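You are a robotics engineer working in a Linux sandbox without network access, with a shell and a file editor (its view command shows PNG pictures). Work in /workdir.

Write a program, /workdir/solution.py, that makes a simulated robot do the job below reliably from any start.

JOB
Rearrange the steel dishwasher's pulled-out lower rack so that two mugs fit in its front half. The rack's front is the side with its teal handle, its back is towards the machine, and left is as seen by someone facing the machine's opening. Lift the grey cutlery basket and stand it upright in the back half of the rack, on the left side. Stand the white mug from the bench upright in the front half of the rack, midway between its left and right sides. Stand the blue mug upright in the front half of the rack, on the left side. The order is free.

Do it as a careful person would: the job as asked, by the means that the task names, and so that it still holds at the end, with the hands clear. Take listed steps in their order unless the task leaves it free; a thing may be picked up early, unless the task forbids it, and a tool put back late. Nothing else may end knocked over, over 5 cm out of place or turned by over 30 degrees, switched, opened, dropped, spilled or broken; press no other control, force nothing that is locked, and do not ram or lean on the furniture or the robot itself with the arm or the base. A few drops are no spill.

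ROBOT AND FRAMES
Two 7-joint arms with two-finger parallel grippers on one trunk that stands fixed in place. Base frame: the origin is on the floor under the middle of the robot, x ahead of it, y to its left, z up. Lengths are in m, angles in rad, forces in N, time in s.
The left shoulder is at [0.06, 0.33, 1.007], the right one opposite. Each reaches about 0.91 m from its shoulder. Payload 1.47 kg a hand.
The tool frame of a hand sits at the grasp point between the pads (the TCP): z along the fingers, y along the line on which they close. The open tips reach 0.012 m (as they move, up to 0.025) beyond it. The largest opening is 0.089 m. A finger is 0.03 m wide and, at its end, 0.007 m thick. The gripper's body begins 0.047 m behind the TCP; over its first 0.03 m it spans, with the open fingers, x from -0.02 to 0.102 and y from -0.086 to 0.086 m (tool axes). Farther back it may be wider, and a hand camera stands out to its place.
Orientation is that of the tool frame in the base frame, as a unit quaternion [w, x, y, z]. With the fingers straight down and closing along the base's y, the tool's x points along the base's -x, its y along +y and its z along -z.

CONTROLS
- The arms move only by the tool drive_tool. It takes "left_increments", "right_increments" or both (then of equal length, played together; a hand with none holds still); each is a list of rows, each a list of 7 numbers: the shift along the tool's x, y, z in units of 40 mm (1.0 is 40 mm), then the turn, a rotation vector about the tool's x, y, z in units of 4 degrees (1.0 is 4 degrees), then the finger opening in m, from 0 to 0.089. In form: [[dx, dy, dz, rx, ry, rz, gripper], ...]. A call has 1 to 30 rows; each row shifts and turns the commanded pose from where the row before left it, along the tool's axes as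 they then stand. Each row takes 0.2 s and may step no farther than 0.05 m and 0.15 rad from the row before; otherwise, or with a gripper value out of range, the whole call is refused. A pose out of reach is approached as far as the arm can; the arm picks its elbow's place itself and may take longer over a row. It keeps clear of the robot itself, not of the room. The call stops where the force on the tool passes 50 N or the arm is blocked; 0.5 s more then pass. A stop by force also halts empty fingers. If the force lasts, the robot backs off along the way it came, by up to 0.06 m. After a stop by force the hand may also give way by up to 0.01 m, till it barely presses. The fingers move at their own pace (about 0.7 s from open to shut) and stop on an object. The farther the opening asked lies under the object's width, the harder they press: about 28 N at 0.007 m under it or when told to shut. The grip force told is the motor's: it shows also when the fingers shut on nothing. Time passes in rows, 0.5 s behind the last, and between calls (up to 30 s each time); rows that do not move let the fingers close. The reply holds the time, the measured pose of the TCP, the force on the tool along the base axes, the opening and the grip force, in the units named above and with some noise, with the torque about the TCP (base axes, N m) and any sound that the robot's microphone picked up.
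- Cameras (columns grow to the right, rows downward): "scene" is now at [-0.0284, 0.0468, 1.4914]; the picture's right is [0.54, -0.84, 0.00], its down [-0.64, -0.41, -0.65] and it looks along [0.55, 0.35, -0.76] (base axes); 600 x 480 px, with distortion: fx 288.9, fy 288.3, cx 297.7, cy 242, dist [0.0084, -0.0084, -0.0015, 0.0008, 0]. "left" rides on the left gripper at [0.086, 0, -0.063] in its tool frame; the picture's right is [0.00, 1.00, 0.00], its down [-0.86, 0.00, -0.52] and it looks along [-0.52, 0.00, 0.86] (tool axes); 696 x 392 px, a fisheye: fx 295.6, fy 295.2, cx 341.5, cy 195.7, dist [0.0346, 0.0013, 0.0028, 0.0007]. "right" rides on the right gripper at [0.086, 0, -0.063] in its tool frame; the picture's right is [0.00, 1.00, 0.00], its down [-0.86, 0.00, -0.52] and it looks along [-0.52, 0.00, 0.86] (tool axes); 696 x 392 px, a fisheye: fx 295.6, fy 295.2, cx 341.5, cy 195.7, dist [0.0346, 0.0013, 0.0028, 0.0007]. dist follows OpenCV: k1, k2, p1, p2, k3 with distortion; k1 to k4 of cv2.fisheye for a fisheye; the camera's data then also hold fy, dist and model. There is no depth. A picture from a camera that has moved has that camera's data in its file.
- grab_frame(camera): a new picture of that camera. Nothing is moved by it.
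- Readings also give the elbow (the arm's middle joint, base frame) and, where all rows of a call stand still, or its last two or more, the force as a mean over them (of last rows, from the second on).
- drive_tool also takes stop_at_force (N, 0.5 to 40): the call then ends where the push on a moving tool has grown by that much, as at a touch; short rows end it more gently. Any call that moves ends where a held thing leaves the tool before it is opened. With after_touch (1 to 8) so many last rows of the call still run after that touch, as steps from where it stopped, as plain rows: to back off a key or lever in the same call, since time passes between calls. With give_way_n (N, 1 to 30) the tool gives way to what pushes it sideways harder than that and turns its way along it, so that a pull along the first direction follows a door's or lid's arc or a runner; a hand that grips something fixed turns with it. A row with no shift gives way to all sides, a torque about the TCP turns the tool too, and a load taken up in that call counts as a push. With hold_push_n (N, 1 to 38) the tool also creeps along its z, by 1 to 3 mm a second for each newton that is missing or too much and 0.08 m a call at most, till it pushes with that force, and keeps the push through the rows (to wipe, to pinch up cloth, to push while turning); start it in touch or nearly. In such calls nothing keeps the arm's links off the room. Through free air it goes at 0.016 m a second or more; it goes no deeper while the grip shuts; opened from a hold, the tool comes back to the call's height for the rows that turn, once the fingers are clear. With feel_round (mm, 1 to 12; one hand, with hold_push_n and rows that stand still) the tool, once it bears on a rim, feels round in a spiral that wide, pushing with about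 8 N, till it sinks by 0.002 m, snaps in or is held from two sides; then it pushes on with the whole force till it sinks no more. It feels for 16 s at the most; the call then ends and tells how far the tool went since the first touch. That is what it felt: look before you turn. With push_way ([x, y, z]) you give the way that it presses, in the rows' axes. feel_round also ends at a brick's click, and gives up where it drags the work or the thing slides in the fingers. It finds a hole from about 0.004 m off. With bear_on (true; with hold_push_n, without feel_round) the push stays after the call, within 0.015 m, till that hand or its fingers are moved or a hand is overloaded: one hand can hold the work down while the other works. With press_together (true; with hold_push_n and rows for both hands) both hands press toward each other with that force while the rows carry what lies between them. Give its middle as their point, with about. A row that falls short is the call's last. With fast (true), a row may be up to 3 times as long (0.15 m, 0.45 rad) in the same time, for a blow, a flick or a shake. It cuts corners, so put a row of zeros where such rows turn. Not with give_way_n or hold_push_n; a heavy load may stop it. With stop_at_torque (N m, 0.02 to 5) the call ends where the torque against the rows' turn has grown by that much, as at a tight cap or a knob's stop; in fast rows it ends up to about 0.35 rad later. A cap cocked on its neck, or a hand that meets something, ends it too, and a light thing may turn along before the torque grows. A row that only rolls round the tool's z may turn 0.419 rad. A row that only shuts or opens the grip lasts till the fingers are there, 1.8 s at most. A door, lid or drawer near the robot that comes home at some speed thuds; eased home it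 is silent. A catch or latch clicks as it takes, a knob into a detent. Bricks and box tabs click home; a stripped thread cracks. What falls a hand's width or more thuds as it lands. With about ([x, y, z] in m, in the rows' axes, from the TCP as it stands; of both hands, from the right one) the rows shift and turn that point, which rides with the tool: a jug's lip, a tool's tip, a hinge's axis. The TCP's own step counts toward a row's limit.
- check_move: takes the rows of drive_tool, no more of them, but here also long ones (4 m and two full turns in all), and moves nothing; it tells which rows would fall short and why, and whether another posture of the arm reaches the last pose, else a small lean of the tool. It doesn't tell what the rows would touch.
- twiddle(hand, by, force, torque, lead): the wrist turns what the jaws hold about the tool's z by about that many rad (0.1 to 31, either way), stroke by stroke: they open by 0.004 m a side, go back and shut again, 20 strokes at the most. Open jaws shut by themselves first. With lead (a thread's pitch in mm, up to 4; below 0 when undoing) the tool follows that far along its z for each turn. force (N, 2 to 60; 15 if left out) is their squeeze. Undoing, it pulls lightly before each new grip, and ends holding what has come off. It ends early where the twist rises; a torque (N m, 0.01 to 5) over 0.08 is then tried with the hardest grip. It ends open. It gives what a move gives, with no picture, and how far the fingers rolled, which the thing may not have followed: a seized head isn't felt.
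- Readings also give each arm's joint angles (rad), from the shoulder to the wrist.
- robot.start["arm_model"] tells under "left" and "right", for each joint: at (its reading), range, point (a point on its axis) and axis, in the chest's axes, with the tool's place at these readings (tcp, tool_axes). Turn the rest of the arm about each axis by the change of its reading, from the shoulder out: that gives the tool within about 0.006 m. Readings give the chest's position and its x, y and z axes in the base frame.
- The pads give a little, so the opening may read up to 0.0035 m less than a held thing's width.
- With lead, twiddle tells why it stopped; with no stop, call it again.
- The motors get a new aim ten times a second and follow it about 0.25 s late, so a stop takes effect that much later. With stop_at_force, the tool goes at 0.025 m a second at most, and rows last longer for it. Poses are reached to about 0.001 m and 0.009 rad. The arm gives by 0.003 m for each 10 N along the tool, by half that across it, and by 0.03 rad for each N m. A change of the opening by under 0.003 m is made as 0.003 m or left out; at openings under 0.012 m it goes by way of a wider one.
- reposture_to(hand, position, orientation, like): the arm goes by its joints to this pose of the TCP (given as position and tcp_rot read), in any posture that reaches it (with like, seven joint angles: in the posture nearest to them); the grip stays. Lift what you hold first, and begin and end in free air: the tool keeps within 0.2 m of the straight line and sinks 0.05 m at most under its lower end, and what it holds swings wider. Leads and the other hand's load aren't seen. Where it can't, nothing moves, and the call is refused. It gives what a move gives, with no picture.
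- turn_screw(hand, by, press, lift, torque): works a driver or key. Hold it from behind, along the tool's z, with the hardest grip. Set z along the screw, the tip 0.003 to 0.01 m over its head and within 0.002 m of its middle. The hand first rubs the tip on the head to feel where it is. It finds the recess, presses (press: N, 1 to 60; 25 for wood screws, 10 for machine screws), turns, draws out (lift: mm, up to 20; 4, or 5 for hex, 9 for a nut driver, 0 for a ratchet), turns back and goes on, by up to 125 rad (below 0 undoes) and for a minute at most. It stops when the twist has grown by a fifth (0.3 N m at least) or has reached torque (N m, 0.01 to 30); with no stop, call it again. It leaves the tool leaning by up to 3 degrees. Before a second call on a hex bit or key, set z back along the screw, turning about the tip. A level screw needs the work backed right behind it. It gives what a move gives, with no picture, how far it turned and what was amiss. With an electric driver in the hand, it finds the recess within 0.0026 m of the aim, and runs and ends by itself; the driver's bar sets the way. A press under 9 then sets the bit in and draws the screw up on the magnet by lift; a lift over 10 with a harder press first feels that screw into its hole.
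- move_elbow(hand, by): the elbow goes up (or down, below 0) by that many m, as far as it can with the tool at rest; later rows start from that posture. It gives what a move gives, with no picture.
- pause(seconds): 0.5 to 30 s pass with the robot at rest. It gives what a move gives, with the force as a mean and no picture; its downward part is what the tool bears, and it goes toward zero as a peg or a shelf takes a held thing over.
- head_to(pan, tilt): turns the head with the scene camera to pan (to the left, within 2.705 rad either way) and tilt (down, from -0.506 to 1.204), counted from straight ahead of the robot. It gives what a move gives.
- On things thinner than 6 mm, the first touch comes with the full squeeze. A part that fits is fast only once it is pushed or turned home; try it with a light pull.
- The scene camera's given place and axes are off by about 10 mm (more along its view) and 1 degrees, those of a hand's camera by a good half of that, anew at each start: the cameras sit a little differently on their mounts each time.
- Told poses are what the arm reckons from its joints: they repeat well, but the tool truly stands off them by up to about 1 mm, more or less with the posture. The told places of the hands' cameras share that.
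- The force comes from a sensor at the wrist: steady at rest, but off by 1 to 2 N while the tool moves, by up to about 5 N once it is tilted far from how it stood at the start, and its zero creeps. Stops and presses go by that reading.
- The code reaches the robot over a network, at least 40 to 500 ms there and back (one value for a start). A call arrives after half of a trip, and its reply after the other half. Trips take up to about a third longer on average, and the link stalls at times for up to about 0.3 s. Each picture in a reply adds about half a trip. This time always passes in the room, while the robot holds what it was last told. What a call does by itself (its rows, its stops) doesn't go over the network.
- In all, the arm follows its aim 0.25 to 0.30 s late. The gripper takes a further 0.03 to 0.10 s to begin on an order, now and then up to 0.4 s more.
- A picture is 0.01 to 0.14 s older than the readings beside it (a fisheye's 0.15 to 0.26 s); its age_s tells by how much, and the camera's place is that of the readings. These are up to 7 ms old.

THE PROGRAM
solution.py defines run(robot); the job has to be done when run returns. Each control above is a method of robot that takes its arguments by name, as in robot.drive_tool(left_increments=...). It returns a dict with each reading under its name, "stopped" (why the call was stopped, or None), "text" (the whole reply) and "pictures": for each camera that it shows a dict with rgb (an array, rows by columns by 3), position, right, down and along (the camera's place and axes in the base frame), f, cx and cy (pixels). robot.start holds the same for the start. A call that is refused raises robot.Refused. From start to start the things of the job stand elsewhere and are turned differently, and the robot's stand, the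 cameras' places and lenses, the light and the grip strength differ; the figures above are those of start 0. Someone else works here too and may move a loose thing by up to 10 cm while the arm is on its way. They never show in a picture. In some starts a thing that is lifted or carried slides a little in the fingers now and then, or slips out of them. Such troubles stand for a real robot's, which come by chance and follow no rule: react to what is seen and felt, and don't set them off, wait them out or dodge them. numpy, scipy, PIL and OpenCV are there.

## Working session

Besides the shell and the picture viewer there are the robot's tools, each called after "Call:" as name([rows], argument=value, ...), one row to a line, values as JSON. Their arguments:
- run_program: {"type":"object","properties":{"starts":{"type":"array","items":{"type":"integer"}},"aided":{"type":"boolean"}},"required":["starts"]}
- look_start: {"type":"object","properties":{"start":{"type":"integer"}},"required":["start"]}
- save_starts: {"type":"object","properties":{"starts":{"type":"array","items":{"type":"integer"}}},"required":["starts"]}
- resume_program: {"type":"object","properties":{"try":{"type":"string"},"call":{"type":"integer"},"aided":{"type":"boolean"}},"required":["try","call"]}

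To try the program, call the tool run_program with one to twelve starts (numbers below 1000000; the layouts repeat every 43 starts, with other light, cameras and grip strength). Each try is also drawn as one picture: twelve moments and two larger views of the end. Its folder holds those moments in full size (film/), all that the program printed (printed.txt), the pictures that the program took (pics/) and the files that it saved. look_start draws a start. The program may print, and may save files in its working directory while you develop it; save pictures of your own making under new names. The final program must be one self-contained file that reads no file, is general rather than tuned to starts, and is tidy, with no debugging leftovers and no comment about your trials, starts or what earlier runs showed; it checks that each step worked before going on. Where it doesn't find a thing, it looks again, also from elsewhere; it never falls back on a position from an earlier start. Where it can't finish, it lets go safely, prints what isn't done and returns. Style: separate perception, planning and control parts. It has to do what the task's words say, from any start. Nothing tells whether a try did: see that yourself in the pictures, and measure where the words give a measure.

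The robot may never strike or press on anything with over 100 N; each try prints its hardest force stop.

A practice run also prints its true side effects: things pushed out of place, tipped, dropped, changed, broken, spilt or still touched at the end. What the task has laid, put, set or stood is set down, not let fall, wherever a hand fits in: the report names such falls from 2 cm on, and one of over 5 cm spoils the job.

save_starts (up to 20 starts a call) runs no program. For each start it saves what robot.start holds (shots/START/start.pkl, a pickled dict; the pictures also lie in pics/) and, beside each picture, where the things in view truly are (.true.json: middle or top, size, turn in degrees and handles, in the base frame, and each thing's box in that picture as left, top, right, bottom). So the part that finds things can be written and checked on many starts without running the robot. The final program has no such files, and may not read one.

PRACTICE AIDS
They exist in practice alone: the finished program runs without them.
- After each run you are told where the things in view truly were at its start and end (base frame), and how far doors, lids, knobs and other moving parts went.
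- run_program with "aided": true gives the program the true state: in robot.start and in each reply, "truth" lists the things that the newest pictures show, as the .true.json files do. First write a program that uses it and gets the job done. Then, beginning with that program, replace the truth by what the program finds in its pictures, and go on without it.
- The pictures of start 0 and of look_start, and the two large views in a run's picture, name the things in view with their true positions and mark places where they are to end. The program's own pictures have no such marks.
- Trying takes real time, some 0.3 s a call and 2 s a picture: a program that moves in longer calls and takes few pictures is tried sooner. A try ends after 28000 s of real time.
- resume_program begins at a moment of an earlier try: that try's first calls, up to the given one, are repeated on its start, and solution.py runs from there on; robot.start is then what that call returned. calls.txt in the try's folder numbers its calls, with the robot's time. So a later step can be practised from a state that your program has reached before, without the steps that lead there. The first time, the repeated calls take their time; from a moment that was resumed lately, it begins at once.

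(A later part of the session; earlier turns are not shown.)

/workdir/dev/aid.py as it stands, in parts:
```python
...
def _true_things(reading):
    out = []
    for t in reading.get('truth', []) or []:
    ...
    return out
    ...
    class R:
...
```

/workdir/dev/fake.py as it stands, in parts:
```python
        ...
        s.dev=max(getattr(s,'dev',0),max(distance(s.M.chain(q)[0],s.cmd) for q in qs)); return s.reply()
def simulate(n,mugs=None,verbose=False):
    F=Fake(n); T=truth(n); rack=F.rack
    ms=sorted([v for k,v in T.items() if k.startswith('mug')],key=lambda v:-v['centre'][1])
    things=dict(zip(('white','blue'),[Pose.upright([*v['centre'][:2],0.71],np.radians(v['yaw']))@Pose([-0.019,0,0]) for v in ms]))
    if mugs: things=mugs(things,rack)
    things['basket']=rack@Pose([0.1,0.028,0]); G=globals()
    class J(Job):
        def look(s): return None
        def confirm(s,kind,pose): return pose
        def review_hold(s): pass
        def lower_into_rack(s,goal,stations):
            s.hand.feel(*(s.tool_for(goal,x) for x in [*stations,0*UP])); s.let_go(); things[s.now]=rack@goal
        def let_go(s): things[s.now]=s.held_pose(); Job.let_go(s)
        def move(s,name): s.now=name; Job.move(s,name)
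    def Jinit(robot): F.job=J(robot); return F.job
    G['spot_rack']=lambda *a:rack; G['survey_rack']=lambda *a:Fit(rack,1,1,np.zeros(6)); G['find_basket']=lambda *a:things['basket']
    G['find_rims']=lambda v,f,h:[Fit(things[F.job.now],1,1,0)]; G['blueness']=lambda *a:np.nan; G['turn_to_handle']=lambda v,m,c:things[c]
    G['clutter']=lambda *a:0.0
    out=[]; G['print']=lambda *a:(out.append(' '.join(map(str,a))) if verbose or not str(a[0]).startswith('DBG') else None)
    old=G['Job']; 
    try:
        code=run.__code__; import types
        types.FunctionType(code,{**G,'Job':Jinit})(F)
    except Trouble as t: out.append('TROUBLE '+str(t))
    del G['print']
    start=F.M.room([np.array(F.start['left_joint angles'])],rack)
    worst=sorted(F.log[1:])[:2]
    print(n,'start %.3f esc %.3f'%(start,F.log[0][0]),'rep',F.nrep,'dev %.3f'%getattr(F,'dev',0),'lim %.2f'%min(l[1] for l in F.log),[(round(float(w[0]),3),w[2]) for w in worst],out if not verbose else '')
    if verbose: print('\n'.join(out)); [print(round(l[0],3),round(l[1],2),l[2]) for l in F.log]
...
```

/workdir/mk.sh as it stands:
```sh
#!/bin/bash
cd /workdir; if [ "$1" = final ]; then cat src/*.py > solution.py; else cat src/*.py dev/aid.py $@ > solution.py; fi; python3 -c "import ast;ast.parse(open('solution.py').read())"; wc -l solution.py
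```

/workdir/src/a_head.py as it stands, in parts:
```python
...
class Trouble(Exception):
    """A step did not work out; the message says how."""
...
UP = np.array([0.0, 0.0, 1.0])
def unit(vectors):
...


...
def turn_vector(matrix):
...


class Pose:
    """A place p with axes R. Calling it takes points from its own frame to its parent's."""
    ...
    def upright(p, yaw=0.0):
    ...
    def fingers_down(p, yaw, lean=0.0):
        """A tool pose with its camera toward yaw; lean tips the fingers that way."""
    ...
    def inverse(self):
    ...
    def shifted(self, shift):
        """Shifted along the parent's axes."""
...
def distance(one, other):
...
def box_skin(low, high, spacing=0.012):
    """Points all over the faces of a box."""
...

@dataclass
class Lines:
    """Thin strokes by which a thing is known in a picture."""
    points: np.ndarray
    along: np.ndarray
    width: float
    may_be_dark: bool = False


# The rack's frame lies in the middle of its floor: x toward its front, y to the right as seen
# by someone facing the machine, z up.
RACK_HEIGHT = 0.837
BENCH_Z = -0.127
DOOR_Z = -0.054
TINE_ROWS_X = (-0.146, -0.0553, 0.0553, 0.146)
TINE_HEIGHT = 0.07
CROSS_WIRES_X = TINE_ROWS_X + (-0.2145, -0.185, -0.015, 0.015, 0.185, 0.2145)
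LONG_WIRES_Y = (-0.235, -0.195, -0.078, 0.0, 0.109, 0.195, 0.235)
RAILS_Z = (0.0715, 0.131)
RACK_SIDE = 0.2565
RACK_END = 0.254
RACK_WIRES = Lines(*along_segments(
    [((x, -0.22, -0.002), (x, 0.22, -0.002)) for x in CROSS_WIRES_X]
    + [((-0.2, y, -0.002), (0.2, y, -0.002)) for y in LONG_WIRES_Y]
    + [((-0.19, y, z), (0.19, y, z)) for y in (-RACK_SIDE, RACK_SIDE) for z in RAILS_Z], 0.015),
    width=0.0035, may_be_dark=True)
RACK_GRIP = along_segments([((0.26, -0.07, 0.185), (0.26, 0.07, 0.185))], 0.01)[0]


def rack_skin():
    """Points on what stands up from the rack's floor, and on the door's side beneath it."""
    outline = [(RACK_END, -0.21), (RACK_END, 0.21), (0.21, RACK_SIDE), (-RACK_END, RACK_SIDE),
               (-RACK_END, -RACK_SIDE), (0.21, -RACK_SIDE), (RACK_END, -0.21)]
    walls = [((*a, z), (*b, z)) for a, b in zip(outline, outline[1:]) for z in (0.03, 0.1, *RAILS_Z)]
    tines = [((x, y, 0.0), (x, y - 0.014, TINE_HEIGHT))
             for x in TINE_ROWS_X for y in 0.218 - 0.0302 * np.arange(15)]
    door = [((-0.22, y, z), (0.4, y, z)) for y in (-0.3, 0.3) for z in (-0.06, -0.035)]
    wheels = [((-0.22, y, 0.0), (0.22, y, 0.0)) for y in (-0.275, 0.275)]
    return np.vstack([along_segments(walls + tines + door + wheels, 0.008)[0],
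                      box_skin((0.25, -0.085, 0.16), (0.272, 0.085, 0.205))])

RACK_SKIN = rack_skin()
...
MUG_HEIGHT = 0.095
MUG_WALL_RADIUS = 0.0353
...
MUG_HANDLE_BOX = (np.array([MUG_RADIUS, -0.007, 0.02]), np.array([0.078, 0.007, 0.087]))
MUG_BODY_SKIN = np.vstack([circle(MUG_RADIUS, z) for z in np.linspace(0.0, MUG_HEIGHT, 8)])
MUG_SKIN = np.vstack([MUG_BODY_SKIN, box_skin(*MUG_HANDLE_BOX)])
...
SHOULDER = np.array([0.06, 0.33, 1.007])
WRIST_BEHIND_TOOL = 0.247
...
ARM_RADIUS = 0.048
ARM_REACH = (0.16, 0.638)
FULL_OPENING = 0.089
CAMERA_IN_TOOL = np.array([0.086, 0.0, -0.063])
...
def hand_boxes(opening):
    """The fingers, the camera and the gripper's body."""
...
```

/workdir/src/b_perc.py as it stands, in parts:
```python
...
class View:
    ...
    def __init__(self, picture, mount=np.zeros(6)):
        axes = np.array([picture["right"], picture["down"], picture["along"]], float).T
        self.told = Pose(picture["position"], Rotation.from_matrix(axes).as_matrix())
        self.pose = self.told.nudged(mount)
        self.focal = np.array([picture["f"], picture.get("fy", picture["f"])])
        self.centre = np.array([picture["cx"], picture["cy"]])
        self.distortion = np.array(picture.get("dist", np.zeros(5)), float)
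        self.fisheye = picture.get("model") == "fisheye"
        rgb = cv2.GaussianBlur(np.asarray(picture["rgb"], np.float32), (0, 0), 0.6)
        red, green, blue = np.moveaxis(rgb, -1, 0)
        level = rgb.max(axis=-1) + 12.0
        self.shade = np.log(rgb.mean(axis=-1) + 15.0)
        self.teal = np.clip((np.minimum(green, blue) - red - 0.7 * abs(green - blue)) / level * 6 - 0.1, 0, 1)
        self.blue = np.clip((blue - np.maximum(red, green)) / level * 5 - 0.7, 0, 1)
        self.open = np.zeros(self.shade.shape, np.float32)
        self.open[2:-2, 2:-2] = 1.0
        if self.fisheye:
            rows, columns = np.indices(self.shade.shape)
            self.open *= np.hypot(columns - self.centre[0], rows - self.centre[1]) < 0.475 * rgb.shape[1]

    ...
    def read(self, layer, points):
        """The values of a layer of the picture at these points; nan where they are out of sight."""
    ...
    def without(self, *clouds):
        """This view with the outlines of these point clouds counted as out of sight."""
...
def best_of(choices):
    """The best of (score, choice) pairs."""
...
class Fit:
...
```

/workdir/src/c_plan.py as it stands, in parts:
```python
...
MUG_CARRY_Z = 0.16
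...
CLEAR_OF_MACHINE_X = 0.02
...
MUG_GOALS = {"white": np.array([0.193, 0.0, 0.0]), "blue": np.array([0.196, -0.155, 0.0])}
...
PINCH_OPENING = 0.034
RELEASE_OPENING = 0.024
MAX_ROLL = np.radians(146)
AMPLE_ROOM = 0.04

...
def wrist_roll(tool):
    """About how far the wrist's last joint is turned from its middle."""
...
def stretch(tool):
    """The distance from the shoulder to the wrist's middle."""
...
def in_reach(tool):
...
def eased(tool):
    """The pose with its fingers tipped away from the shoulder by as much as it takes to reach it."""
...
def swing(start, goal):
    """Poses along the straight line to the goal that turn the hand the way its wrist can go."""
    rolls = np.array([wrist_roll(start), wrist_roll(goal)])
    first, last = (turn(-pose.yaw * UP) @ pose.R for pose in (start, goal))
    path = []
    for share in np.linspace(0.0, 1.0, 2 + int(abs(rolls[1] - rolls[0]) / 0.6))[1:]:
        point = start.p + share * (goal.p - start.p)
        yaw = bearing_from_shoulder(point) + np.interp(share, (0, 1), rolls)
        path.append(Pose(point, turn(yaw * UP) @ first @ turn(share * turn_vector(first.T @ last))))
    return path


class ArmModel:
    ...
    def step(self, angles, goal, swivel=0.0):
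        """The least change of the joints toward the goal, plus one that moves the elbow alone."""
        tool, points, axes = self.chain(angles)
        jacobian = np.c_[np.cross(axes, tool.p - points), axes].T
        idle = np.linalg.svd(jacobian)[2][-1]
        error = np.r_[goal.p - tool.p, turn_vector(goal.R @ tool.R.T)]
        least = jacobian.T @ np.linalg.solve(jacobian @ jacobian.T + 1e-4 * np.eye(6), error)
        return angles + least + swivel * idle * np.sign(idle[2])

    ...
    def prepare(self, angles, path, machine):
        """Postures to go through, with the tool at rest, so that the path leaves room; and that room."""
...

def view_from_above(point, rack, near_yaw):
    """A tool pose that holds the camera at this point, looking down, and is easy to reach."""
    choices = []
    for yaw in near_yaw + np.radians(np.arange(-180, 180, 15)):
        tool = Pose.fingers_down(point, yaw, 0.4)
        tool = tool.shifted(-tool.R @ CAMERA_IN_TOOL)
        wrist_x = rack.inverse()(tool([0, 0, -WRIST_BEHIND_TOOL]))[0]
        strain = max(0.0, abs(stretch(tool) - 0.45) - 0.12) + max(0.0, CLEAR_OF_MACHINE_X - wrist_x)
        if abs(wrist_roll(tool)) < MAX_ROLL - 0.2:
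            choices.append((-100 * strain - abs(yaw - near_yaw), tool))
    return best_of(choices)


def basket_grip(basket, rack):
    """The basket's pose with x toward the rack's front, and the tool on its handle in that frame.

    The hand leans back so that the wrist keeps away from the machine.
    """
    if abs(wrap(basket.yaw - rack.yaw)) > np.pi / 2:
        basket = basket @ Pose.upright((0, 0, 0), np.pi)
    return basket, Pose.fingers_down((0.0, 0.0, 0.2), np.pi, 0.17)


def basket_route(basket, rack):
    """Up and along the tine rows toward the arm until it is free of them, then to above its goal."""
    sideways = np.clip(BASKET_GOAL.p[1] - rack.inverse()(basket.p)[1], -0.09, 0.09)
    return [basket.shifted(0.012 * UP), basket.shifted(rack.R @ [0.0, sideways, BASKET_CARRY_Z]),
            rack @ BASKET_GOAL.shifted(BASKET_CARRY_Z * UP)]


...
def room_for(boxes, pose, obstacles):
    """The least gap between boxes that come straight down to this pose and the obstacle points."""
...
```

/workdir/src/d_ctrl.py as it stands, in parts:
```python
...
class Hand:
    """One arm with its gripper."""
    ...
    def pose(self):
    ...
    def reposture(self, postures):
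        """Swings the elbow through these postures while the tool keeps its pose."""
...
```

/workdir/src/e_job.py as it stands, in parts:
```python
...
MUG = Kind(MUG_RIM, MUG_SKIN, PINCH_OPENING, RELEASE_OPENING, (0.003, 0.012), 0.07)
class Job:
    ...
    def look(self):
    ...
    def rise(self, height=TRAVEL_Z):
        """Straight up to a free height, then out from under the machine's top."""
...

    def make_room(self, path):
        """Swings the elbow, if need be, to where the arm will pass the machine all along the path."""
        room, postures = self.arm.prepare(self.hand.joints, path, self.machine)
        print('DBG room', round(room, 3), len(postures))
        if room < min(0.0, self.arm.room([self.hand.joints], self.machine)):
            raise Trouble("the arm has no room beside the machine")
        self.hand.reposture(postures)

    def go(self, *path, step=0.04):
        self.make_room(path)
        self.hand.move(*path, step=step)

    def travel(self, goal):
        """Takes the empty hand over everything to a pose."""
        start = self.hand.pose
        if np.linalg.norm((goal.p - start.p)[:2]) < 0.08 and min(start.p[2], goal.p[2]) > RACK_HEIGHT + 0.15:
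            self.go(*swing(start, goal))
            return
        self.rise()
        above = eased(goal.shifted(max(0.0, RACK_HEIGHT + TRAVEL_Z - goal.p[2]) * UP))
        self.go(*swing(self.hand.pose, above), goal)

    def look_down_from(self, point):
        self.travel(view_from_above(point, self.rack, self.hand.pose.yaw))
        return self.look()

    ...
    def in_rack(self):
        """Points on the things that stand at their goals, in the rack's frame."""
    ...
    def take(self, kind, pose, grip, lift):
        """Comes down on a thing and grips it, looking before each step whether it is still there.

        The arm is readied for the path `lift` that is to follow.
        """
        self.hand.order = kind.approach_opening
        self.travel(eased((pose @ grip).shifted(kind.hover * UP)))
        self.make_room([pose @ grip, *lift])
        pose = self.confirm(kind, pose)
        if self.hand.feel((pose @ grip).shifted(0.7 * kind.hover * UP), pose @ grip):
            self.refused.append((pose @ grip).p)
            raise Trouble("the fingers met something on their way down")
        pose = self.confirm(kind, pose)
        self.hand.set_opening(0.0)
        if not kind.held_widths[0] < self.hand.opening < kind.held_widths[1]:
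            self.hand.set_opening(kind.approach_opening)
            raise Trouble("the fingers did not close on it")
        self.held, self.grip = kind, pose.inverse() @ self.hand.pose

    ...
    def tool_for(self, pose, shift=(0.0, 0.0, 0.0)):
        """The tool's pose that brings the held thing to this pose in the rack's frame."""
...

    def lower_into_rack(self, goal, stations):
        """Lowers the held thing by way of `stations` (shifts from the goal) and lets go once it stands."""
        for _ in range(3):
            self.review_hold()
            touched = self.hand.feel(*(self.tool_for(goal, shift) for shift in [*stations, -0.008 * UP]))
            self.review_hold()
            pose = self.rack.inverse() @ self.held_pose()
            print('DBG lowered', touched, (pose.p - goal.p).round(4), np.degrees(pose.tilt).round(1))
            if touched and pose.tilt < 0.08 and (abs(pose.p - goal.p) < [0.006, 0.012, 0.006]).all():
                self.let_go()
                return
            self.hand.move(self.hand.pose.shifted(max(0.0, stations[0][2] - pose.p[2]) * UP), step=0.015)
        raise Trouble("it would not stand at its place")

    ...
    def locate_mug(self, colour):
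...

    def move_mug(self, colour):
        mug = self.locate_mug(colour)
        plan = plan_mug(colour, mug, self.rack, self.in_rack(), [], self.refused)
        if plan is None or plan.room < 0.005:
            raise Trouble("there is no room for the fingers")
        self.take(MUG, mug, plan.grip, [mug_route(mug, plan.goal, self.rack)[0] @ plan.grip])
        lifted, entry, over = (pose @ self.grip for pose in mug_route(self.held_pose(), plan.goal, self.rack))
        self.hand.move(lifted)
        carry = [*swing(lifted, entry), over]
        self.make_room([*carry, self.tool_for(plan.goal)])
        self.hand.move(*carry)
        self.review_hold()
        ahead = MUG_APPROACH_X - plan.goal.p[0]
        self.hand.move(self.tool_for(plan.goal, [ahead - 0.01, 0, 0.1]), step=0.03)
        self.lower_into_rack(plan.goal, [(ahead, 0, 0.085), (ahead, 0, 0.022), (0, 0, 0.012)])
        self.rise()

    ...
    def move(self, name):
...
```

```bash
cd /workdir; python3 - <<'E'
s=open('src/c_plan.py').read()
s=s.replace("AMPLE_ROOM = 0.04","AMPLE_ROOM = 0.03\nFINGER_ROOM = 0.005")
s=s.replace("1e-4 * np.eye(6)","3e-4 * np.eye(6)")
s=s.replace('''    return basket, Pose.fingers_down((0.0, 0.0, 0.2), np.pi, 0.17)
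''','''    return basket, basket.inverse() @ eased(basket @ Pose.fingers_down((0.0, 0.0, 0.2), np.pi, 0.17))
''')
s=s.replace("return [basket.shifted(0.012 * UP), basket","return [basket.shifted(rack.R @ [0.0, sideways / 10, 0.012]), basket")
i=s.index('@dataclass\nclass MugPlan')
s=s[:i]+'''@dataclass
class MugPlan:
    grip: Pose    # the tool in the mug's frame
    goal: Pose    # the mug in the rack's frame
    score: float


def merit(room):
    """The first centimetre of room counts most."""
    return min(room, 0.02) + 3 * min(room, 0.012)


class MugPlanner:
    """Chooses where to pinch a mug's wall and which way the mug is to face. It works in the rack's frame.

    `standing` holds points on the things in the rack; pinches near the points in `refused` are left out.
    """

    PINCHES = [Pose.fingers_down(Pose.upright((0, 0, 0), bearing)([MUG_WALL_RADIUS, 0.0, MUG_HEIGHT - 0.01]), bearing + side)
               for bearing, side in product(np.radians(np.arange(70, 291, 10)), np.radians([-90, 90]))]

    def __init__(self, colour, rack, standing, refused):
        self.rack, self.refused = rack, refused
        self.obstacles = np.vstack([RACK_SKIN, *standing])
        self.placings = list(self._placings(colour))

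    def _placings(self, colour):
        """For each pinch, the best way to stand the mug at its goal, with the handle away from the other mug."""
        place = MUG_GOALS[colour]
        away = unit(2 * place - sum(MUG_GOALS.values()))
        goals = [Pose.upright(place, yaw) for yaw in np.radians(np.arange(0, 360, 10))]
        handle_rooms = [room_for([MUG_HANDLE_BOX], goal, self.obstacles) for goal in goals]
        for grip in self.PINCHES:
            plans = []
            for goal, handle_room in zip(goals, handle_rooms):
                if handle_room > FINGER_ROOM and in_reach(self.rack @ goal @ grip):
                    hand_room = room_for(hand_boxes(RELEASE_OPENING), goal @ grip, self.obstacles)
                    score = merit(handle_room) + merit(hand_room) + 0.008 * goal.R[:, 0] @ away - 0.1 * abs(grip.p[1])
                    plans += [MugPlan(grip, goal, score)] if hand_room > FINGER_ROOM else []
            if plans:
                yield max(plans, key=lambda plan: plan.score)

    def _room(self, mug, grip):
        tool = mug @ grip
        if not in_reach(self.rack @ tool) or any(distance(self.rack @ tool, pose) < 0.025 for pose in self.refused):
            return -1.0
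        return room_for(hand_boxes(PINCH_OPENING), tool, self.obstacles)

    def direct(self, mug, least_room=FINGER_ROOM):
        """The best plan that takes the mug to its goal in one grip, or None."""
        rooms = [(self._room(mug, plan.grip), plan) for plan in self.placings]
        choices = [(plan.score + merit(room), plan) for room, plan in rooms if room > least_room]
        return best_of(choices) if choices else None

    def aside(self, mug, clutter):
        """A short move on the bench after which there is a direct plan, or None.

        `clutter` tells for some points what share of them is not on bare bench.
        """
        moves = []
        for x, y, yaw in product((-0.02, 0.0, 0.02, 0.04, 0.06), (0.0, -0.02, -0.04, -0.06), np.radians(np.arange(-90, 91, 30))):
            way = [Pose.upright(mug.p + share * np.array([x, y, 0.0]), mug.yaw + share * yaw) for share in (0.5, 1.0)]
            moves.append((clutter(np.vstack([pose(MUG_SKIN) for pose in way])) + np.hypot(x, y) + 0.02 * abs(yaw), way))
        grips = [grip for grip in self.PINCHES if self._room(mug, grip) > FINGER_ROOM]
        for cost, way in sorted(moves, key=lambda move: move[0]):
            if (grips and all(room_for([MUG_HANDLE_BOX], pose, self.obstacles) > 2 * FINGER_ROOM for pose in way)
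                    and self.direct(way[-1], 3 * FINGER_ROOM)):
                room, grip = max(((min(self._room(pose, grip) for pose in [mug, *way]), grip) for grip in grips),
                                 key=lambda choice: choice[0])
                if room > FINGER_ROOM:
                    return MugPlan(grip, way[-1], -cost)
        return None


'''
open('src/c_plan.py','w').write(s)
s=open('src/a_head.py').read()
s=s.replace("ARM_REACH = (0.16, 0.638)","ARM_REACH = (0.19, 0.628)")
open('src/a_head.py','w').write(s)
s=open('src/b_perc.py').read()
s=s.replace('''        self.open = np.zeros''','''        self.colourful = (level - 12.0 - rgb.min(axis=-1)) / level
        self.open = np.zeros''')
s+='''def clutter_layer(view):
    """Marks what is not bare, grey bench: edges and colours."""
    smooth = cv2.GaussianBlur(view.shade, (0, 0), 0.8)
    busy = (np.hypot(*np.gradient(smooth)) > 0.035) | (view.colourful > 0.35)
    return cv2.dilate(busy.astype(np.float32), np.ones((7, 7)))


'''
open('src/b_perc.py','w').write(s)
s=open('src/e_job.py').read()
s=s.replace("self.refused.append((pose @ grip).p)","self.refused.append(pose @ grip)")
s=s.replace("lower_into_rack","lower")
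i=s.index('    def move_mug'); j=s.index('        self.take(MUG')
s=s[:i]+'''    def shift_mug(self, mug, planner):
        """Moves a mug a little on the bench, to where the fingers have room for the right pinch."""
        view = self.look().without(mug(MUG_BODY_SKIN), mug(box_skin(*MUG_HANDLE_BOX)))
        busy = clutter_layer(view)
        plan = planner.aside(self.rack.inverse() @ mug, lambda points: np.nan_to_num(view.read(busy, self.rack(points))).mean())
        if plan is None:
            raise Trouble("there is no room for the fingers")
        print('DBG aside', plan.goal.p - self.rack.inverse()(mug.p), np.degrees(plan.goal.yaw - mug.yaw + self.rack.yaw), plan.score)
        self.take(MUG, mug, plan.grip, [self.rack @ plan.goal @ plan.grip])
        self.hand.move(self.hand.pose.shifted(0.015 * UP), self.tool_for(plan.goal, 0.015 * UP), step=0.015)
        self.lower(plan.goal, [0.012 * UP])

    def move_mug(self, colour):
        mug = self.locate_mug(colour)
        planner = MugPlanner(colour, self.rack, self.in_rack(), self.refused)
        plan = planner.direct(self.rack.inverse() @ mug)
        if plan is None:
            self.shift_mug(mug, planner)
            return
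'''+s[j:]
open('src/e_job.py','w').write(s)
s=open('dev/fake.py').read()
s=s.replace("lower_into_rack","lower").replace("def look(s): return None","def look(s): return FV()").replace("G['clutter']=lambda *a:0.0","G['clutter_layer']=lambda *a:None")
s=s.replace("def simulate","class FV:\n    def without(s,*a): return s\n    def read(s,l,p): return np.zeros(len(p))\ndef simulate")
s=s.replace("G['find_rims']=lambda v,f,h:[Fit(things[F.job.now],1,1,0)]","G['find_rims']=lambda v,f,h:[Fit(things[F.job.now],1,1,0)]*int(distance(f,things[F.job.now])<h[0]*1.4)")
s=s.replace("not str(a[0]).startswith('DBG')","not str(a[0]).startswith('DBG') or 'aside' in a[0]")
open('dev/fake.py','w').write(s)
E
(python3 dev/fake.py $(seq 0 15) > /tmp/a.txt &  python3 dev/fake.py $(seq 16 32) > /tmp/b.txt; wait); cat /tmp/a.txt /tmp/b.txt | sed "s/, *\"standing: \['basket', 'white', 'blue'\]\"//; s/\[\"standing: \['basket', 'white', 'blue'\]\"\]/ok/; s/<simulate//g" | cut -c1-300
```

```text
0 start 0.002 esc 0.002 rep 12 dev 0.001 lim -0.42 [(0.023, 'travel<find_rack'), (0.023, 'move_basket')] ['DBG aside [0. 0. 0.] 30.000000000000004 -0.010471975511965976', 'white: the arm fell short', 'TROUBLE the arm has no room beside the machine']
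1 start -0.009 esc -0.009 rep 10 dev 0.001 lim 0.38 [(0.007, 'travel<look_down_from<locate_mug<move_mug'), (0.014, 'move_basket')] ok
2 start 0.067 esc 0.033 rep 9 dev 0.001 lim 0.51 [(0.003, 'travel<look_down_from<locate_mug<move_mug'), (0.014, 'move_basket')] ok
3 start 0.032 esc 0.031 rep 2 dev 0.000 lim 0.58 [(0.03, 'travel<look_down_from<locate_mug<move_mug'), (0.035, 'move_basket')] ok
4 start 0.027 esc 0.024 rep 8 dev 0.001 lim 0.54 [(0.013, 'travel<look_down_from<locate_mug<move_mug'), (0.015, 'move_basket')] ok
5 start 0.031 esc 0.025 rep 4 dev 0.001 lim 0.50 [(0.013, 'move_basket'), (0.025, 'reposture<make_room<travel<find_rack')] ['white: the arm has no room beside the machine']
6 start 0.026 esc 0.023 rep 12 dev 0.001 lim 0.45 [(0.012, 'travel<look_down_from<locate_mug<move_mug'), (0.015, 'move_basket')] ok
7 start 0.030 esc 0.030 rep 3 dev 0.002 lim 0.59 [(0.036, 'move_basket'), (0.039, 'feel<lower<move_basket')] ok
8 start -0.009 esc -0.009 rep 1 dev 0.001 lim 0.41 [(0.037, 'feel<take<move_basket'), (0.037, 'set_opening<take<move_basket')] ok
9 start 0.002 esc 0.002 rep 12 dev 0.002 lim 0.07 [(0.011, 'travel<look_down_from<locate_mug<move_mug'), (0.012, 'travel<look_down_from<inspect_mug<check_mug')] ok
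10 start 0.094 esc 0.034 rep 2 dev 0.001 lim 0.53 [(0.022, 'move_basket'), (0.024, 'travel<find_rack')] ok
11 start -0.006 esc -0.006 rep 11 dev 0.001 lim 0.42 [(0.013, 'travel<look_down_from<locate_mug<move_mug'), (0.016, 'move_basket')] ok
12 start 0.009 esc 0.009 rep 2 dev 0.000 lim 0.55 [(0.027, 'travel<look_down_from<locate_mug<move_mug'), (0.034, 'travel<look_down_from<locate_mug<move_mug')] ok
13 start -0.016 esc -0.016 rep 11 dev 0.001 lim 0.46 [(0.006, 'travel<look_down_from<locate_mug<move_mug'), (0.014, 'move_basket')] ok
14 start -0.006 esc -0.006 rep 1 dev 0.002 lim 0.53 [(0.032, 'move_basket'), (0.032, 'feel<take<move_basket')] ok
15 start 0.059 esc 0.030 rep 2 dev 0.001 lim 0.49 [(0.013, 'move_basket'), (0.025, 'travel<find_rack')] ['white: the arm has no room beside the machine']
16 start 0.006 esc 0.006 rep 9 dev 0.001 lim 0.54 [(0.002, 'travel<look_down_from<locate_mug<move_mug'), (0.013, 'move_basket')] ok
17 start -0.010 esc -0.010 rep 4 dev 0.001 lim 0.60 [(0.02, 'move_basket'), (0.023, 'feel<lower<move_basket')] ['DBG aside [0. 0. 0.] -60.00000000000001 -0.020943951023931952']
18 start 0.117 esc 0.034 rep 9 dev 0.001 lim 0.38 [(0.015, 'travel<look_down_from<locate_mug<move_mug'), (0.019, 'reposture<make_room<move_basket')] ok
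19 start 0.046 esc 0.046 rep 4 dev 0.001 lim 0.25 [(0.028, 'travel<look_down_from<inspect_mug<locate_mug'), (0.029, 'rise<travel<take<move_mug')] ok
20 start -0.012 esc -0.012 rep 8 dev 0.001 lim 0.53 [(0.006, 'travel<look_down_from<locate_mug<move_mug'), (0.014, 'move_basket')] ok
21 start 0.003 esc 0.003 rep 2 dev 0.002 lim 0.43 [(0.034, 'move_basket'), (0.035, 'set_opening<let_go<let_go<lower')] ok
22 start -0.013 esc -0.013 rep 0 dev 0.000 lim 0.55 [(0.018, 'travel<find_rack'), (0.024, 'move_basket')] ok
23 start -0.012 esc -0.012 rep 3 dev 0.001 lim 0.37 [(0.012, 'move_basket'), (0.025, 'travel<find_rack')] ['white: the arm has no room beside the machine']
24 start 0.030 esc 0.030 rep 0 dev 0.000 lim 0.32 [(0.036, 'move_basket'), (0.039, 'feel<lower<move_basket')] ['white: the arm fell short', 'white: it was not found', 'white: it was not found', 'white: it was not found', "standing: ['basket', 'blue']"]
25 start -0.004 esc -0.004 rep 9 dev 0.001 lim 0.55 [(0.002, 'travel<look_down_from<locate_mug<move_mug'), (0.013, 'move_basket')] ok
26 start -0.018 esc -0.018 rep 9 dev 0.001 lim 0.51 [(0.002, 'travel<look_down_from<locate_mug<move_mug'), (0.013, 'move_basket')] ok
27 start -0.016 esc -0.016 rep 9 dev 0.001 lim 0.55 [(0.002, 'travel<look_down_from<locate_mug<move_mug'), (0.013, 'move_basket')] ok
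28 start 0.030 esc 0.024 rep 11 dev 0.002 lim 0.53 [(0.012, 'travel<look_down_from<locate_mug<move_mug'), (0.016, 'move_basket')] ok
29 start -0.012 esc -0.012 rep 12 dev 0.002 lim 0.15 [(0.009, 'travel<look_down_from<locate_mug<move_mug'), (0.015, 'move_basket')] ['DBG aside [0. 0. 0.] -30.00000000000001 -0.010471975511965976']
30 start -0.003 esc -0.003 rep 16 dev 0.002 lim 0.14 [(0.004, 'travel<find_rack'), (0.02, 'reposture<make_room<travel<find_rack')] ok
31 start 0.042 esc 0.042 rep 9 dev 0.001 lim 0.15 [(0.03, 'travel<look_down_from<inspect_mug<locate_mug'), (0.032, 'travel<look_down_from<locate_mug<move_mug')] ['white: there is no room for the fingers', 'white: there is no room for the fingers', 'white: there is no room for the fingers', 'white: t
32 start -0.012 esc -0.012 rep 4 dev 0.001 lim 0.59 [(0.022, 'move_basket'), (0.025, 'feel<lower<move_basket')] ok
```

```bash
cd /workdir; cat > dev/e6.py <<'E'
def run(robot):
    job=Job(robot); H=job.hand; _LAST[0]=robot.start
    job.machine=job.rack=rack=[t for t in _true_things(robot.start) if t[0]=='rack'][0][1]
    o=Hand(robot,'right'); o.move(Pose([0.35,-0.38,1.15],o.pose.R)); print(o.reading['right_elbow'])
    job.rise(); job.travel(Pose.fingers_down([0.36,0.33,1.1],0.0)); print(H.joints)
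    first=True
    for z in (0.795,1.08):
      for d in (0.28,0.26,0.24,0.22,0.20,0.18):
        for yaw in (0,90,140,-90):
            T=Pose.fingers_down([0.06+d,0.33,z],np.radians(yaw)); a=Pose([0.06+d,0.33,1.1],T.R)
            poses=[H.pose,a,T]; rows=[[*((p.inverse()@q).p/0.04).tolist(),*(turn_vector((p.inverse()@q).R)/np.radians(4)).tolist(),0.04] for p,q in zip(poses,poses[1:])]
            r=robot.check_move(left_increments=rows)
            if first: print({k:v for k,v in r.items()}); first=False
            print(z,d,yaw,'%.3f'%stretch(T),r['text'][:230].replace('\n',' '))
E
./mk.sh dev/e6.py
```

```text
1241 solution.py
```

Call:
run_program(starts=[31], aided=true)

```text
start 31: the program ran to its end; ended at 24 s after 51 calls; force stops 0; side effects: none; picture: runs/012_start31/film.png
truly, at the start (base frame, m): cutlery basket middle [0.264, 0.804, 0.946], turned 75.0 degrees; lower rack back left spot top [0.023, 0.678, 0.837], turned 75.0 degrees; mug middle [0.279, 0.274, 0.757], turned -74.0 degrees; mug middle [0.304, 0.145, 0.757], turned -174.0 degrees; lower rack front left spot top [0.217, 0.627, 0.837], turned 75.0 degrees; left basket lid middle [0.251, 0.757, 0.965], turned to -0.0 degrees (shut 0.0, open 86.0); right basket lid middle [0.276, 0.851, 0.965], turned to -0.0 degrees (shut 0.0, open 86.0); steel dishwasher lower rack middle [0.207, 0.79, 0.88], slid to 0.525 (shut 0.0, open 0.525); steel dishwasher upper rack middle [-0.305, 0.876, 1.185], slid to 0.0 (shut 0.0, open 0.44); front cup shelf middle [-0.176, 1.06, 1.246], turned to -0.0 degrees (shut 0.0, open 95.0); spoon middle [0.563, 0.066, 0.719], turned -178.0 degrees; spoon middle [0.557, 0.126, 0.719], turned 177.0 degrees; fork middle [0.557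, 0.011, 0.721], turned 178.0 degrees; dinner plate middle [0.362, -0.132, 0.735], turned 130.0 degrees; dinner plate middle [0.361, -0.133, 0.729], turned 110.0 degrees; fork middle [0.563, -0.039, 0.721], turned -177.0 degrees
truly, at the end (base frame, m): cutlery basket middle [0.264, 0.804, 0.946], turned 75.0 degrees; lower rack back left spot top [0.023, 0.678, 0.837], turned 75.0 degrees; mug middle [0.279, 0.274, 0.757], turned -74.0 degrees; mug middle [0.304, 0.145, 0.757], turned -174.0 degrees; lower rack front left spot top [0.217, 0.627, 0.837], turned 75.0 degrees; used tumbler middle [0.415, 0.306, 0.756], turned 90.0 degrees; steel dishwasher cover release key middle [0.447, 0.635, 0.812], slid to -0.0 (shut 0.0, open 0.002); dishwasher tablet middle [0.564, 0.313, 0.721], turned 96.0 degrees; dishwasher tablet middle [0.564, 0.259, 0.721], turned 90.0 degrees; tablet tub middle [0.585, 0.286, 0.727], turned 92.0 degrees
truly, parts that move: left basket lid turns from 0 (shut) to 86 (open) degrees: -0 at the start, -0 to -0 on the way, -0 at the end; right basket lid turns from 0 (shut) to 86 (open) degrees: -0 at the start, -0 to -0 on the way, -0 at the end; steel dishwasher lower rack slides from 0 (shut) to 525 (open) mm: 525 at the start, 525 to 525 on the way, 525 at the end; steel dishwasher upper rack slides from 0 (shut) to 440 (open) mm: 0 at the start, 0 to 0 on the way, 0 at the end; front cup shelf turns from 0 (shut) to 95 (open) degrees: -0 at the start, -0 to -0 on the way, -0 at the end; steel dishwasher door turns from 0 (shut) to 90 (open) degrees: 90 at the start, 90 to 90 on the way, 90 at the end; steel dishwasher cover release key slides from 0 (shut) to 2 (open) mm: -0 at the start, -0 to -0 on the way, -0 at the end
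, -1.0], 'now': -0.0, 'shut_open': [0.0, 0.002]}, {'name': 'dishwasher tablet', 'centre': [0.564, 0.313, 0.721], 'size': [0.036, 0.026, 0.015], 'yaw': 96.0, 'tilt': 0, 'foot_top_z': [0.714, 0.729]}, {'name': 'dishwasher tablet', 'centre': [0.564, 0.259, 0.721], 'size': [0.036, 0.026, 0.015], 'yaw': 90.0, 'tilt': 0, 'foot_top_z': [0.714, 0.729]}, {'name': 'tablet tub', 'centre': [0.585, 0.286, 0.727], 'size': [0.125, 0.1, 0.035], 'yaw': 92.0, 'tilt': 0, 'foot_top_z': [0.71, 0.745]}], 'pictures': {}}
0.795 0.28 0 0.207 every row is in reach
0.795 0.28 90 0.207 every row is in reach
0.795 0.28 140 0.207 every row is in reach
0.795 0.28 -90 0.207 every row is in reach
0.795 0.26 0 0.187 every row is in reach
0.795 0.26 90 0.187 every row is in reach
0.795 0.26 140 0.187 every row is in reach
0.795 0.26 -90 0.187 every row is in reach
0.795 0.24 0 0.168 every row is in reach
0.795 0.24 90 0.168 every row is in reach
0.795 0.24 140 0.168 every row is in reach
0.795 0.24 -90 0.168 every row is in reach
0.795 0.22 0 0.148 every row is in reach
0.795 0.22 90 0.148 every row is in reach
0.795 0.22 140 0.148 every row is in reach
0.795 0.22 -90 0.148 every row is in reach
0.795 0.2 0 0.129 every row is in reach
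0.795 0.2 90 0.129 every row is in reach
0.795 0.2 140 0.129 every row is in reach
0.795 0.2 -90 0.129 every row is in reach
0.795 0.18 0 0.110 every row is in reach
0.795 0.18 90 0.110 every row is in reach
0.795 0.18 140 0.110 every row is in reach
0.795 0.18 -90 0.110 every row is in reach
1.08 0.28 0 0.379 every row is in reach
1.08 0.28 90 0.379 every row is in reach
1.08 0.28 140 0.379 every row is in reach
1.08 0.28 -90 0.379 every row is in reach
1.08 0.26 0 0.369 every row is in reach
1.08 0.26 90 0.369 every row is in reach
1.08 0.26 140 0.369 every row is in reach
1.08 0.26 -90 0.369 every row is in reach
1.08 0.24 0 0.360 every row is in reach
1.08 0.24 90 0.360 every row is in reach
1.08 0.24 140 0.360 every row is in reach
1.08 0.24 -90 0.360 every row is in reach
1.08 0.22 0 0.351 every row is in reach
1.08 0.22 90 0.351 every row is in reach
1.08 0.22 140 0.351 every row is in reach
1.08 0.22 -90 0.351 every row is in reach
1.08 0.2 0 0.343 every row is in reach
1.08 0.2 90 0.343 every row is in reach
1.08 0.2 140 0.343 every row is in reach
1.08 0.2 -90 0.343 every row is in reach
1.08 0.18 0 0.336 every row is in reach
1.08 0.18 90 0.336 every row is in reach
1.08 0.18 140 0.336 every row is in reach
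1.08 0.18 -90 0.336 every row is in reach
```

```bash
cd /workdir; python3 - <<'E'
s=open('src/a_head.py').read()
s=s.replace("ARM_REACH = (0.19, 0.628)","ARM_REACH = (0.152, 0.628)")
open('src/a_head.py','w').write(s)
s=open('src/c_plan.py').read()
i=s.index('def view_from_above'); j=s.index('def basket_grip')
s=s[:i]+'''def view_from_above(point, rack, start):
    """A tool pose that holds the camera at this point, looking down, and is easy to reach from the start."""
    choices = []
    for yaw in np.radians(np.arange(0, 360, 10)):
        tool = Pose.fingers_down(point, yaw, 0.4)
        tool = tool.shifted(-tool.R @ CAMERA_IN_TOOL)
        wrist = tool([0, 0, -WRIST_BEHIND_TOOL])
        strain = (max(0.0, stretch(tool) - 0.58) + max(0.0, 0.42 - np.linalg.norm((wrist - SHOULDER)[:2]))
                  + max(0.0, CLEAR_OF_MACHINE_X - rack.inverse()(wrist)[0]))
        if abs(wrist_roll(tool)) < MAX_ROLL - 0.2:
            choices.append((-100 * strain - abs(wrist_roll(tool) - wrist_roll(start)), tool))
    return eased(best_of(choices))


'''+s[j:]
s=s.replace('''        choices = [(plan.score + merit(room), plan) for room, plan in rooms if room > least_room]
''','''        choices = [(plan.score + merit(room) + 0.5 * min(stretch(self.rack @ mug @ plan.grip), 0.2), plan)
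                   for room, plan in rooms if room > least_room]
''')
open('src/c_plan.py','w').write(s)
s=open('src/e_job.py').read()
s=s.replace("view_from_above(point, self.rack, self.hand.pose.yaw)","view_from_above(point, self.rack, self.hand.pose)")
i=s.index('    def make_room'); j=s.index('    def travel')
s=s[:i]+'''    def make_room(self, path):
        """Swings the elbow, if need be, to where the arm will pass the machine all along the path."""
        room, postures = self.arm.prepare(self.hand.joints, path, self.machine)
        print('DBG room', round(room, 3), len(postures))
        if room < min(0.0, self.arm.room([self.hand.joints], self.machine)):
            raise Trouble("the arm has no room beside the machine")
        self.hand.reposture(postures)

    def go(self, *path, step=0.04):
        """Goes through free air; in two legs if no one posture suits the whole way."""
        if len(path) > 1 and self.arm.prepare(self.hand.joints, path, self.machine)[0] < 0.6 * AMPLE_ROOM:
            self.go(*path[:len(path) // 2], step=step)
            self.go(*path[len(path) // 2:], step=step)
        else:
            self.make_room(path)
            self.hand.move(*path, step=step)

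'''+s[j:]
s=s.replace('''        carry = [*swing(lifted, entry), over]
        self.make_room([*carry, self.tool_for(plan.goal)])
        self.hand.move(*carry)
''','''        self.go(*swing(lifted, entry), over)
        self.make_room([self.tool_for(plan.goal)])
''')
open('src/e_job.py','w').write(s)
s=open('src/c_plan.py').read()
s=s.replace("2 + int(abs(rolls[1] - rolls[0]) / 0.6))","2 + int(max(abs(rolls[1] - rolls[0]) / 0.6, distance(start, goal) / 0.12)))")
open('src/c_plan.py','w').write(s)
E
cat > fk.sh <<'E'
cd /workdir; (python3 dev/fake.py $(seq 0 15) > /tmp/a.txt &  python3 dev/fake.py $(seq 16 32) > /tmp/b.txt; wait); cat /tmp/a.txt /tmp/b.txt | sed "s/, *\"standing: \['basket', 'white', 'blue'\]\"//; s/\[\"standing: \['basket', 'white', 'blue'\]\"\]/ok/; s/<simulate//g; s/travel<look_down_from/look/g" | cut -c1-260
E
bash fk.sh | grep -v 'ok$'; cat /tmp/a.txt /tmp/b.txt | awk '{print $1,$7,$11,$12,$13}' | tr '\n' ';' | sed 's/<simulate//g; s/travel<look_down_from/look/g'; echo; python3 dev/fake.py 24 | tail -42
```

```text
0 start 0.002 esc 0.002 rep 7 dev 0.001 lim -0.43 [(0.023, 'travel<find_rack'), (0.023, 'move_basket')] ['DBG aside [0. 0. 0.] 30.000000000000004 -0.010471975511965976', 'white: the arm fell short', 'TROUBLE the arm has no room beside the machine']
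17 start -0.010 esc -0.010 rep 1 dev 0.000 lim 0.59 [(0.02, 'move_basket'), (0.023, 'feel<lower<move_basket')] ['DBG aside [0. 0. 0.] -60.00000000000001 -0.020943951023931952']
24 start 0.030 esc 0.030 rep 0 dev 0.000 lim 0.32 [(0.036, 'move_basket'), (0.039, 'feel<lower<move_basket')] ['white: the arm fell short', 'white: it was not found', 'white: it was not found', 'white: it was not found', "standing: ['basket', 'blue']"]
29 start -0.012 esc -0.012 rep 2 dev 0.001 lim 0.45 [(0.015, 'move_basket'), (0.02, 'move_basket')] ['DBG aside [0. 0. 0.] -30.00000000000001 -0.010471975511965976']
30 start -0.003 esc -0.003 rep 5 dev 0.002 lim 0.36 [(0.02, 'reposture<make_room<travel<find_rack'), (0.029, 'reposture<make_room<travel<find_rack')] ['TROUBLE the arm has no room beside the machine']
0 7 -0.43 [(0.023, 'travel<find_rack'),;1 2 0.38 [(0.014, 'move_basket'),;2 3 0.51 [(0.014, 'move_basket'),;3 2 0.52 [(0.035, 'move_basket'),;4 3 0.54 [(0.015, 'move_basket'),;5 4 0.50 [(0.013, 'move_basket'),;6 4 0.45 [(0.015, 'move_basket'),;7 0 0.62 [(0.036, 'move_basket'),;8 1 0.41 [(0.037, 'feel<take<move_basket'),;9 4 0.42 [(0.015, 'move_basket'),;10 2 0.53 [(0.022, 'move_basket'),;11 3 0.42 [(0.016, 'move_basket'),;12 2 0.51 [(0.034, 'move_basket'),;13 3 0.45 [(0.014, 'move_basket'),;14 1 0.53 [(0.032, 'move_basket'),;15 2 0.54 [(0.013, 'move_basket'),;16 4 0.58 [(0.013, 'move_basket'),;17 1 0.59 [(0.02, 'move_basket'),;18 6 0.38 [(0.019, 'reposture<make_room<move_basket'),;19 0 0.25 [(0.047, 'move_mug'),;20 2 0.55 [(0.014, 'move_basket'),;21 1 0.50 [(0.032, 'set_opening<let_go<let_go<lower'),;22 0 0.58 [(0.017, 'travel<find_rack'),;23 3 0.37 [(0.012, 'move_basket'),;24 0 0.32 [(0.036, 'move_basket'),;25 4 0.54 [(0.013, 'move_basket'),;26 4 0.55 [(0.013, 'move_basket'),;27 3 0.55 [(0.013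, 'move_basket'),;28 4 0.52 [(0.016, 'move_basket'),;29 2 0.45 [(0.015, 'move_basket'),;30 5 0.36 [(0.02, 'reposture<make_room<travel<find_rack'),;31 0 0.08 [(0.06, 'move_basket'),;32 4 0.57 [(0.022, 'move_basket'),;
0.108 1.0 travel<take<move_mug<simulate
0.103 0.6 travel<take<move_mug<simulate
0.127 0.54 feel<take<move_mug<simulate
0.145 0.54 set_opening<take<move_mug<simulate
0.102 0.56 move_mug<simulate
0.097 1.08 move_mug<simulate
0.089 0.78 move_mug<simulate
0.084 0.36 move_mug<simulate
0.085 0.32 feel<recover<simulate
0.109 1.1 set_opening<let_go<let_go<recover
0.087 0.98 rise<recover<simulate
0.089 0.9 travel<look_down_from<inspect_mug<check_mug
0.113 1.02 travel<look_down_from<locate_mug<move_mug
0.19 0.94 travel<look_down_from<locate_mug<move_mug
0.194 0.94 travel<look_down_from<locate_mug<move_mug
0.183 0.74 travel<look_down_from<locate_mug<move_mug
0.113 0.81 travel<look_down_from<inspect_mug<check_mug
0.113 1.01 travel<look_down_from<locate_mug<move_mug
0.19 0.94 travel<look_down_from<locate_mug<move_mug
0.193 0.94 travel<look_down_from<locate_mug<move_mug
0.182 0.73 travel<look_down_from<locate_mug<move_mug
0.113 0.8 travel<look_down_from<inspect_mug<check_mug
0.114 1.01 travel<look_down_from<locate_mug<move_mug
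0.19 0.94 travel<look_down_from<locate_mug<move_mug
0.193 0.94 travel<look_down_from<locate_mug<move_mug
0.18 0.72 travel<look_down_from<locate_mug<move_mug
0.114 0.8 travel<look_down_from<inspect_mug<check_mug
0.115 1.01 travel<look_down_from<locate_mug<move_mug
0.218 0.83 travel<look_down_from<inspect_mug<locate_mug
0.266 0.86 rise<travel<take<move_mug
0.164 1.03 travel<take<move_mug<simulate
0.166 0.77 travel<take<move_mug<simulate
0.207 0.72 feel<take<move_mug<simulate
0.24 0.72 set_opening<take<move_mug<simulate
0.166 0.74 move_mug<simulate
0.119 1.09 move_mug<simulate
0.085 0.74 move_mug<simulate
0.09 0.75 move_mug<simulate
0.107 0.74 feel<lower<move_mug<simulate
0.112 0.75 set_opening<let_go<let_go<lower
0.098 0.74 rise<move_mug<simulate
0.104 0.82 travel<look_down_from<inspect_mug<check_mug
```

```bash
cd /workdir; python3 - <<'E'
s=open('src/c_plan.py').read()
s=s.replace('''                if handle_room > FINGER_ROOM and in_reach(self.rack @ goal @ grip):
''','''                above = goal.shifted([-0.015, 0.0, MUG_CARRY_Z])
                if handle_room > FINGER_ROOM and all(in_reach(self.rack @ pose @ grip) for pose in (goal, above)):
''')
open('src/c_plan.py','w').write(s)
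E
python3 dev/fake.py 0 | grep -v "^DBG room" | tail -22;  python3 dev/fake.py 30 | tail -22; python3 dev/fake.py 24 7
```

```text
0.086 0.9 move_mug<simulate
0.053 1.3 move_mug<simulate
0.046 0.81 move_mug<simulate
0.064 1.15 move_mug<simulate
0.073 1.14 feel<lower<move_mug<simulate
0.081 1.16 set_opening<let_go<let_go<lower
0.067 1.01 rise<move_mug<simulate
0.069 0.91 travel<look_down_from<inspect_mug<check_mug
0.064 1.24 travel<look_down_from<locate_mug<move_mug
0.146 1.19 travel<look_down_from<inspect_mug<locate_mug
0.168 1.26 rise<travel<take<move_mug
0.114 0.89 travel<take<move_mug<simulate
0.17 0.84 feel<take<move_mug<simulate
0.201 0.84 set_opening<take<move_mug<simulate
0.129 0.86 move_mug<simulate
0.054 1.17 move_mug<simulate
0.045 0.6 move_mug<simulate
0.058 0.65 move_mug<simulate
0.069 0.64 feel<lower<move_mug<simulate
0.071 0.66 set_opening<let_go<let_go<lower
0.068 0.64 rise<move_mug<simulate
0.071 0.72 travel<look_down_from<inspect_mug<check_mug
30 start -0.003 esc -0.003 rep 5 dev 0.002 lim 0.36 [(0.02, 'reposture<make_room<travel<find_rack'), (0.029, 'reposture<make_room<travel<find_rack')] 
DBG room 0.081 3
DBG room 0.032 0
DBG room 0.034 0
DBG room 0.033 0
DBG room 0.087 2
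DBG room -0.003 0
TROUBLE the arm has no room beside the machine
-0.003 0.84 rise<find_rack<simulate
0.02 0.84 reposture<make_room<travel<find_rack
0.029 0.88 reposture<make_room<travel<find_rack
0.045 0.77 reposture<make_room<travel<find_rack
0.081 0.53 travel<find_rack<simulate
0.032 0.62 travel<find_rack<simulate
0.035 1.38 travel<find_rack<simulate
0.032 1.36 travel<find_rack<simulate
0.032 1.15 reposture<make_room<travel<find_rack
0.05 0.96 reposture<make_room<travel<find_rack
0.086 0.36 travel<find_rack<simulate
24 start 0.030 esc 0.030 rep 3 dev 0.001 lim 0.03 [(0.019, 'move_mug<simulate'), (0.034, 'move_mug<simulate')] ["standing: ['basket', 'white', 'blue']"]
7 start 0.030 esc 0.030 rep 0 dev 0.000 lim 0.62 [(0.036, 'move_basket<simulate'), (0.039, 'feel<lower<move_basket<simulate')] ["standing: ['basket', 'white', 'blue']"]
```

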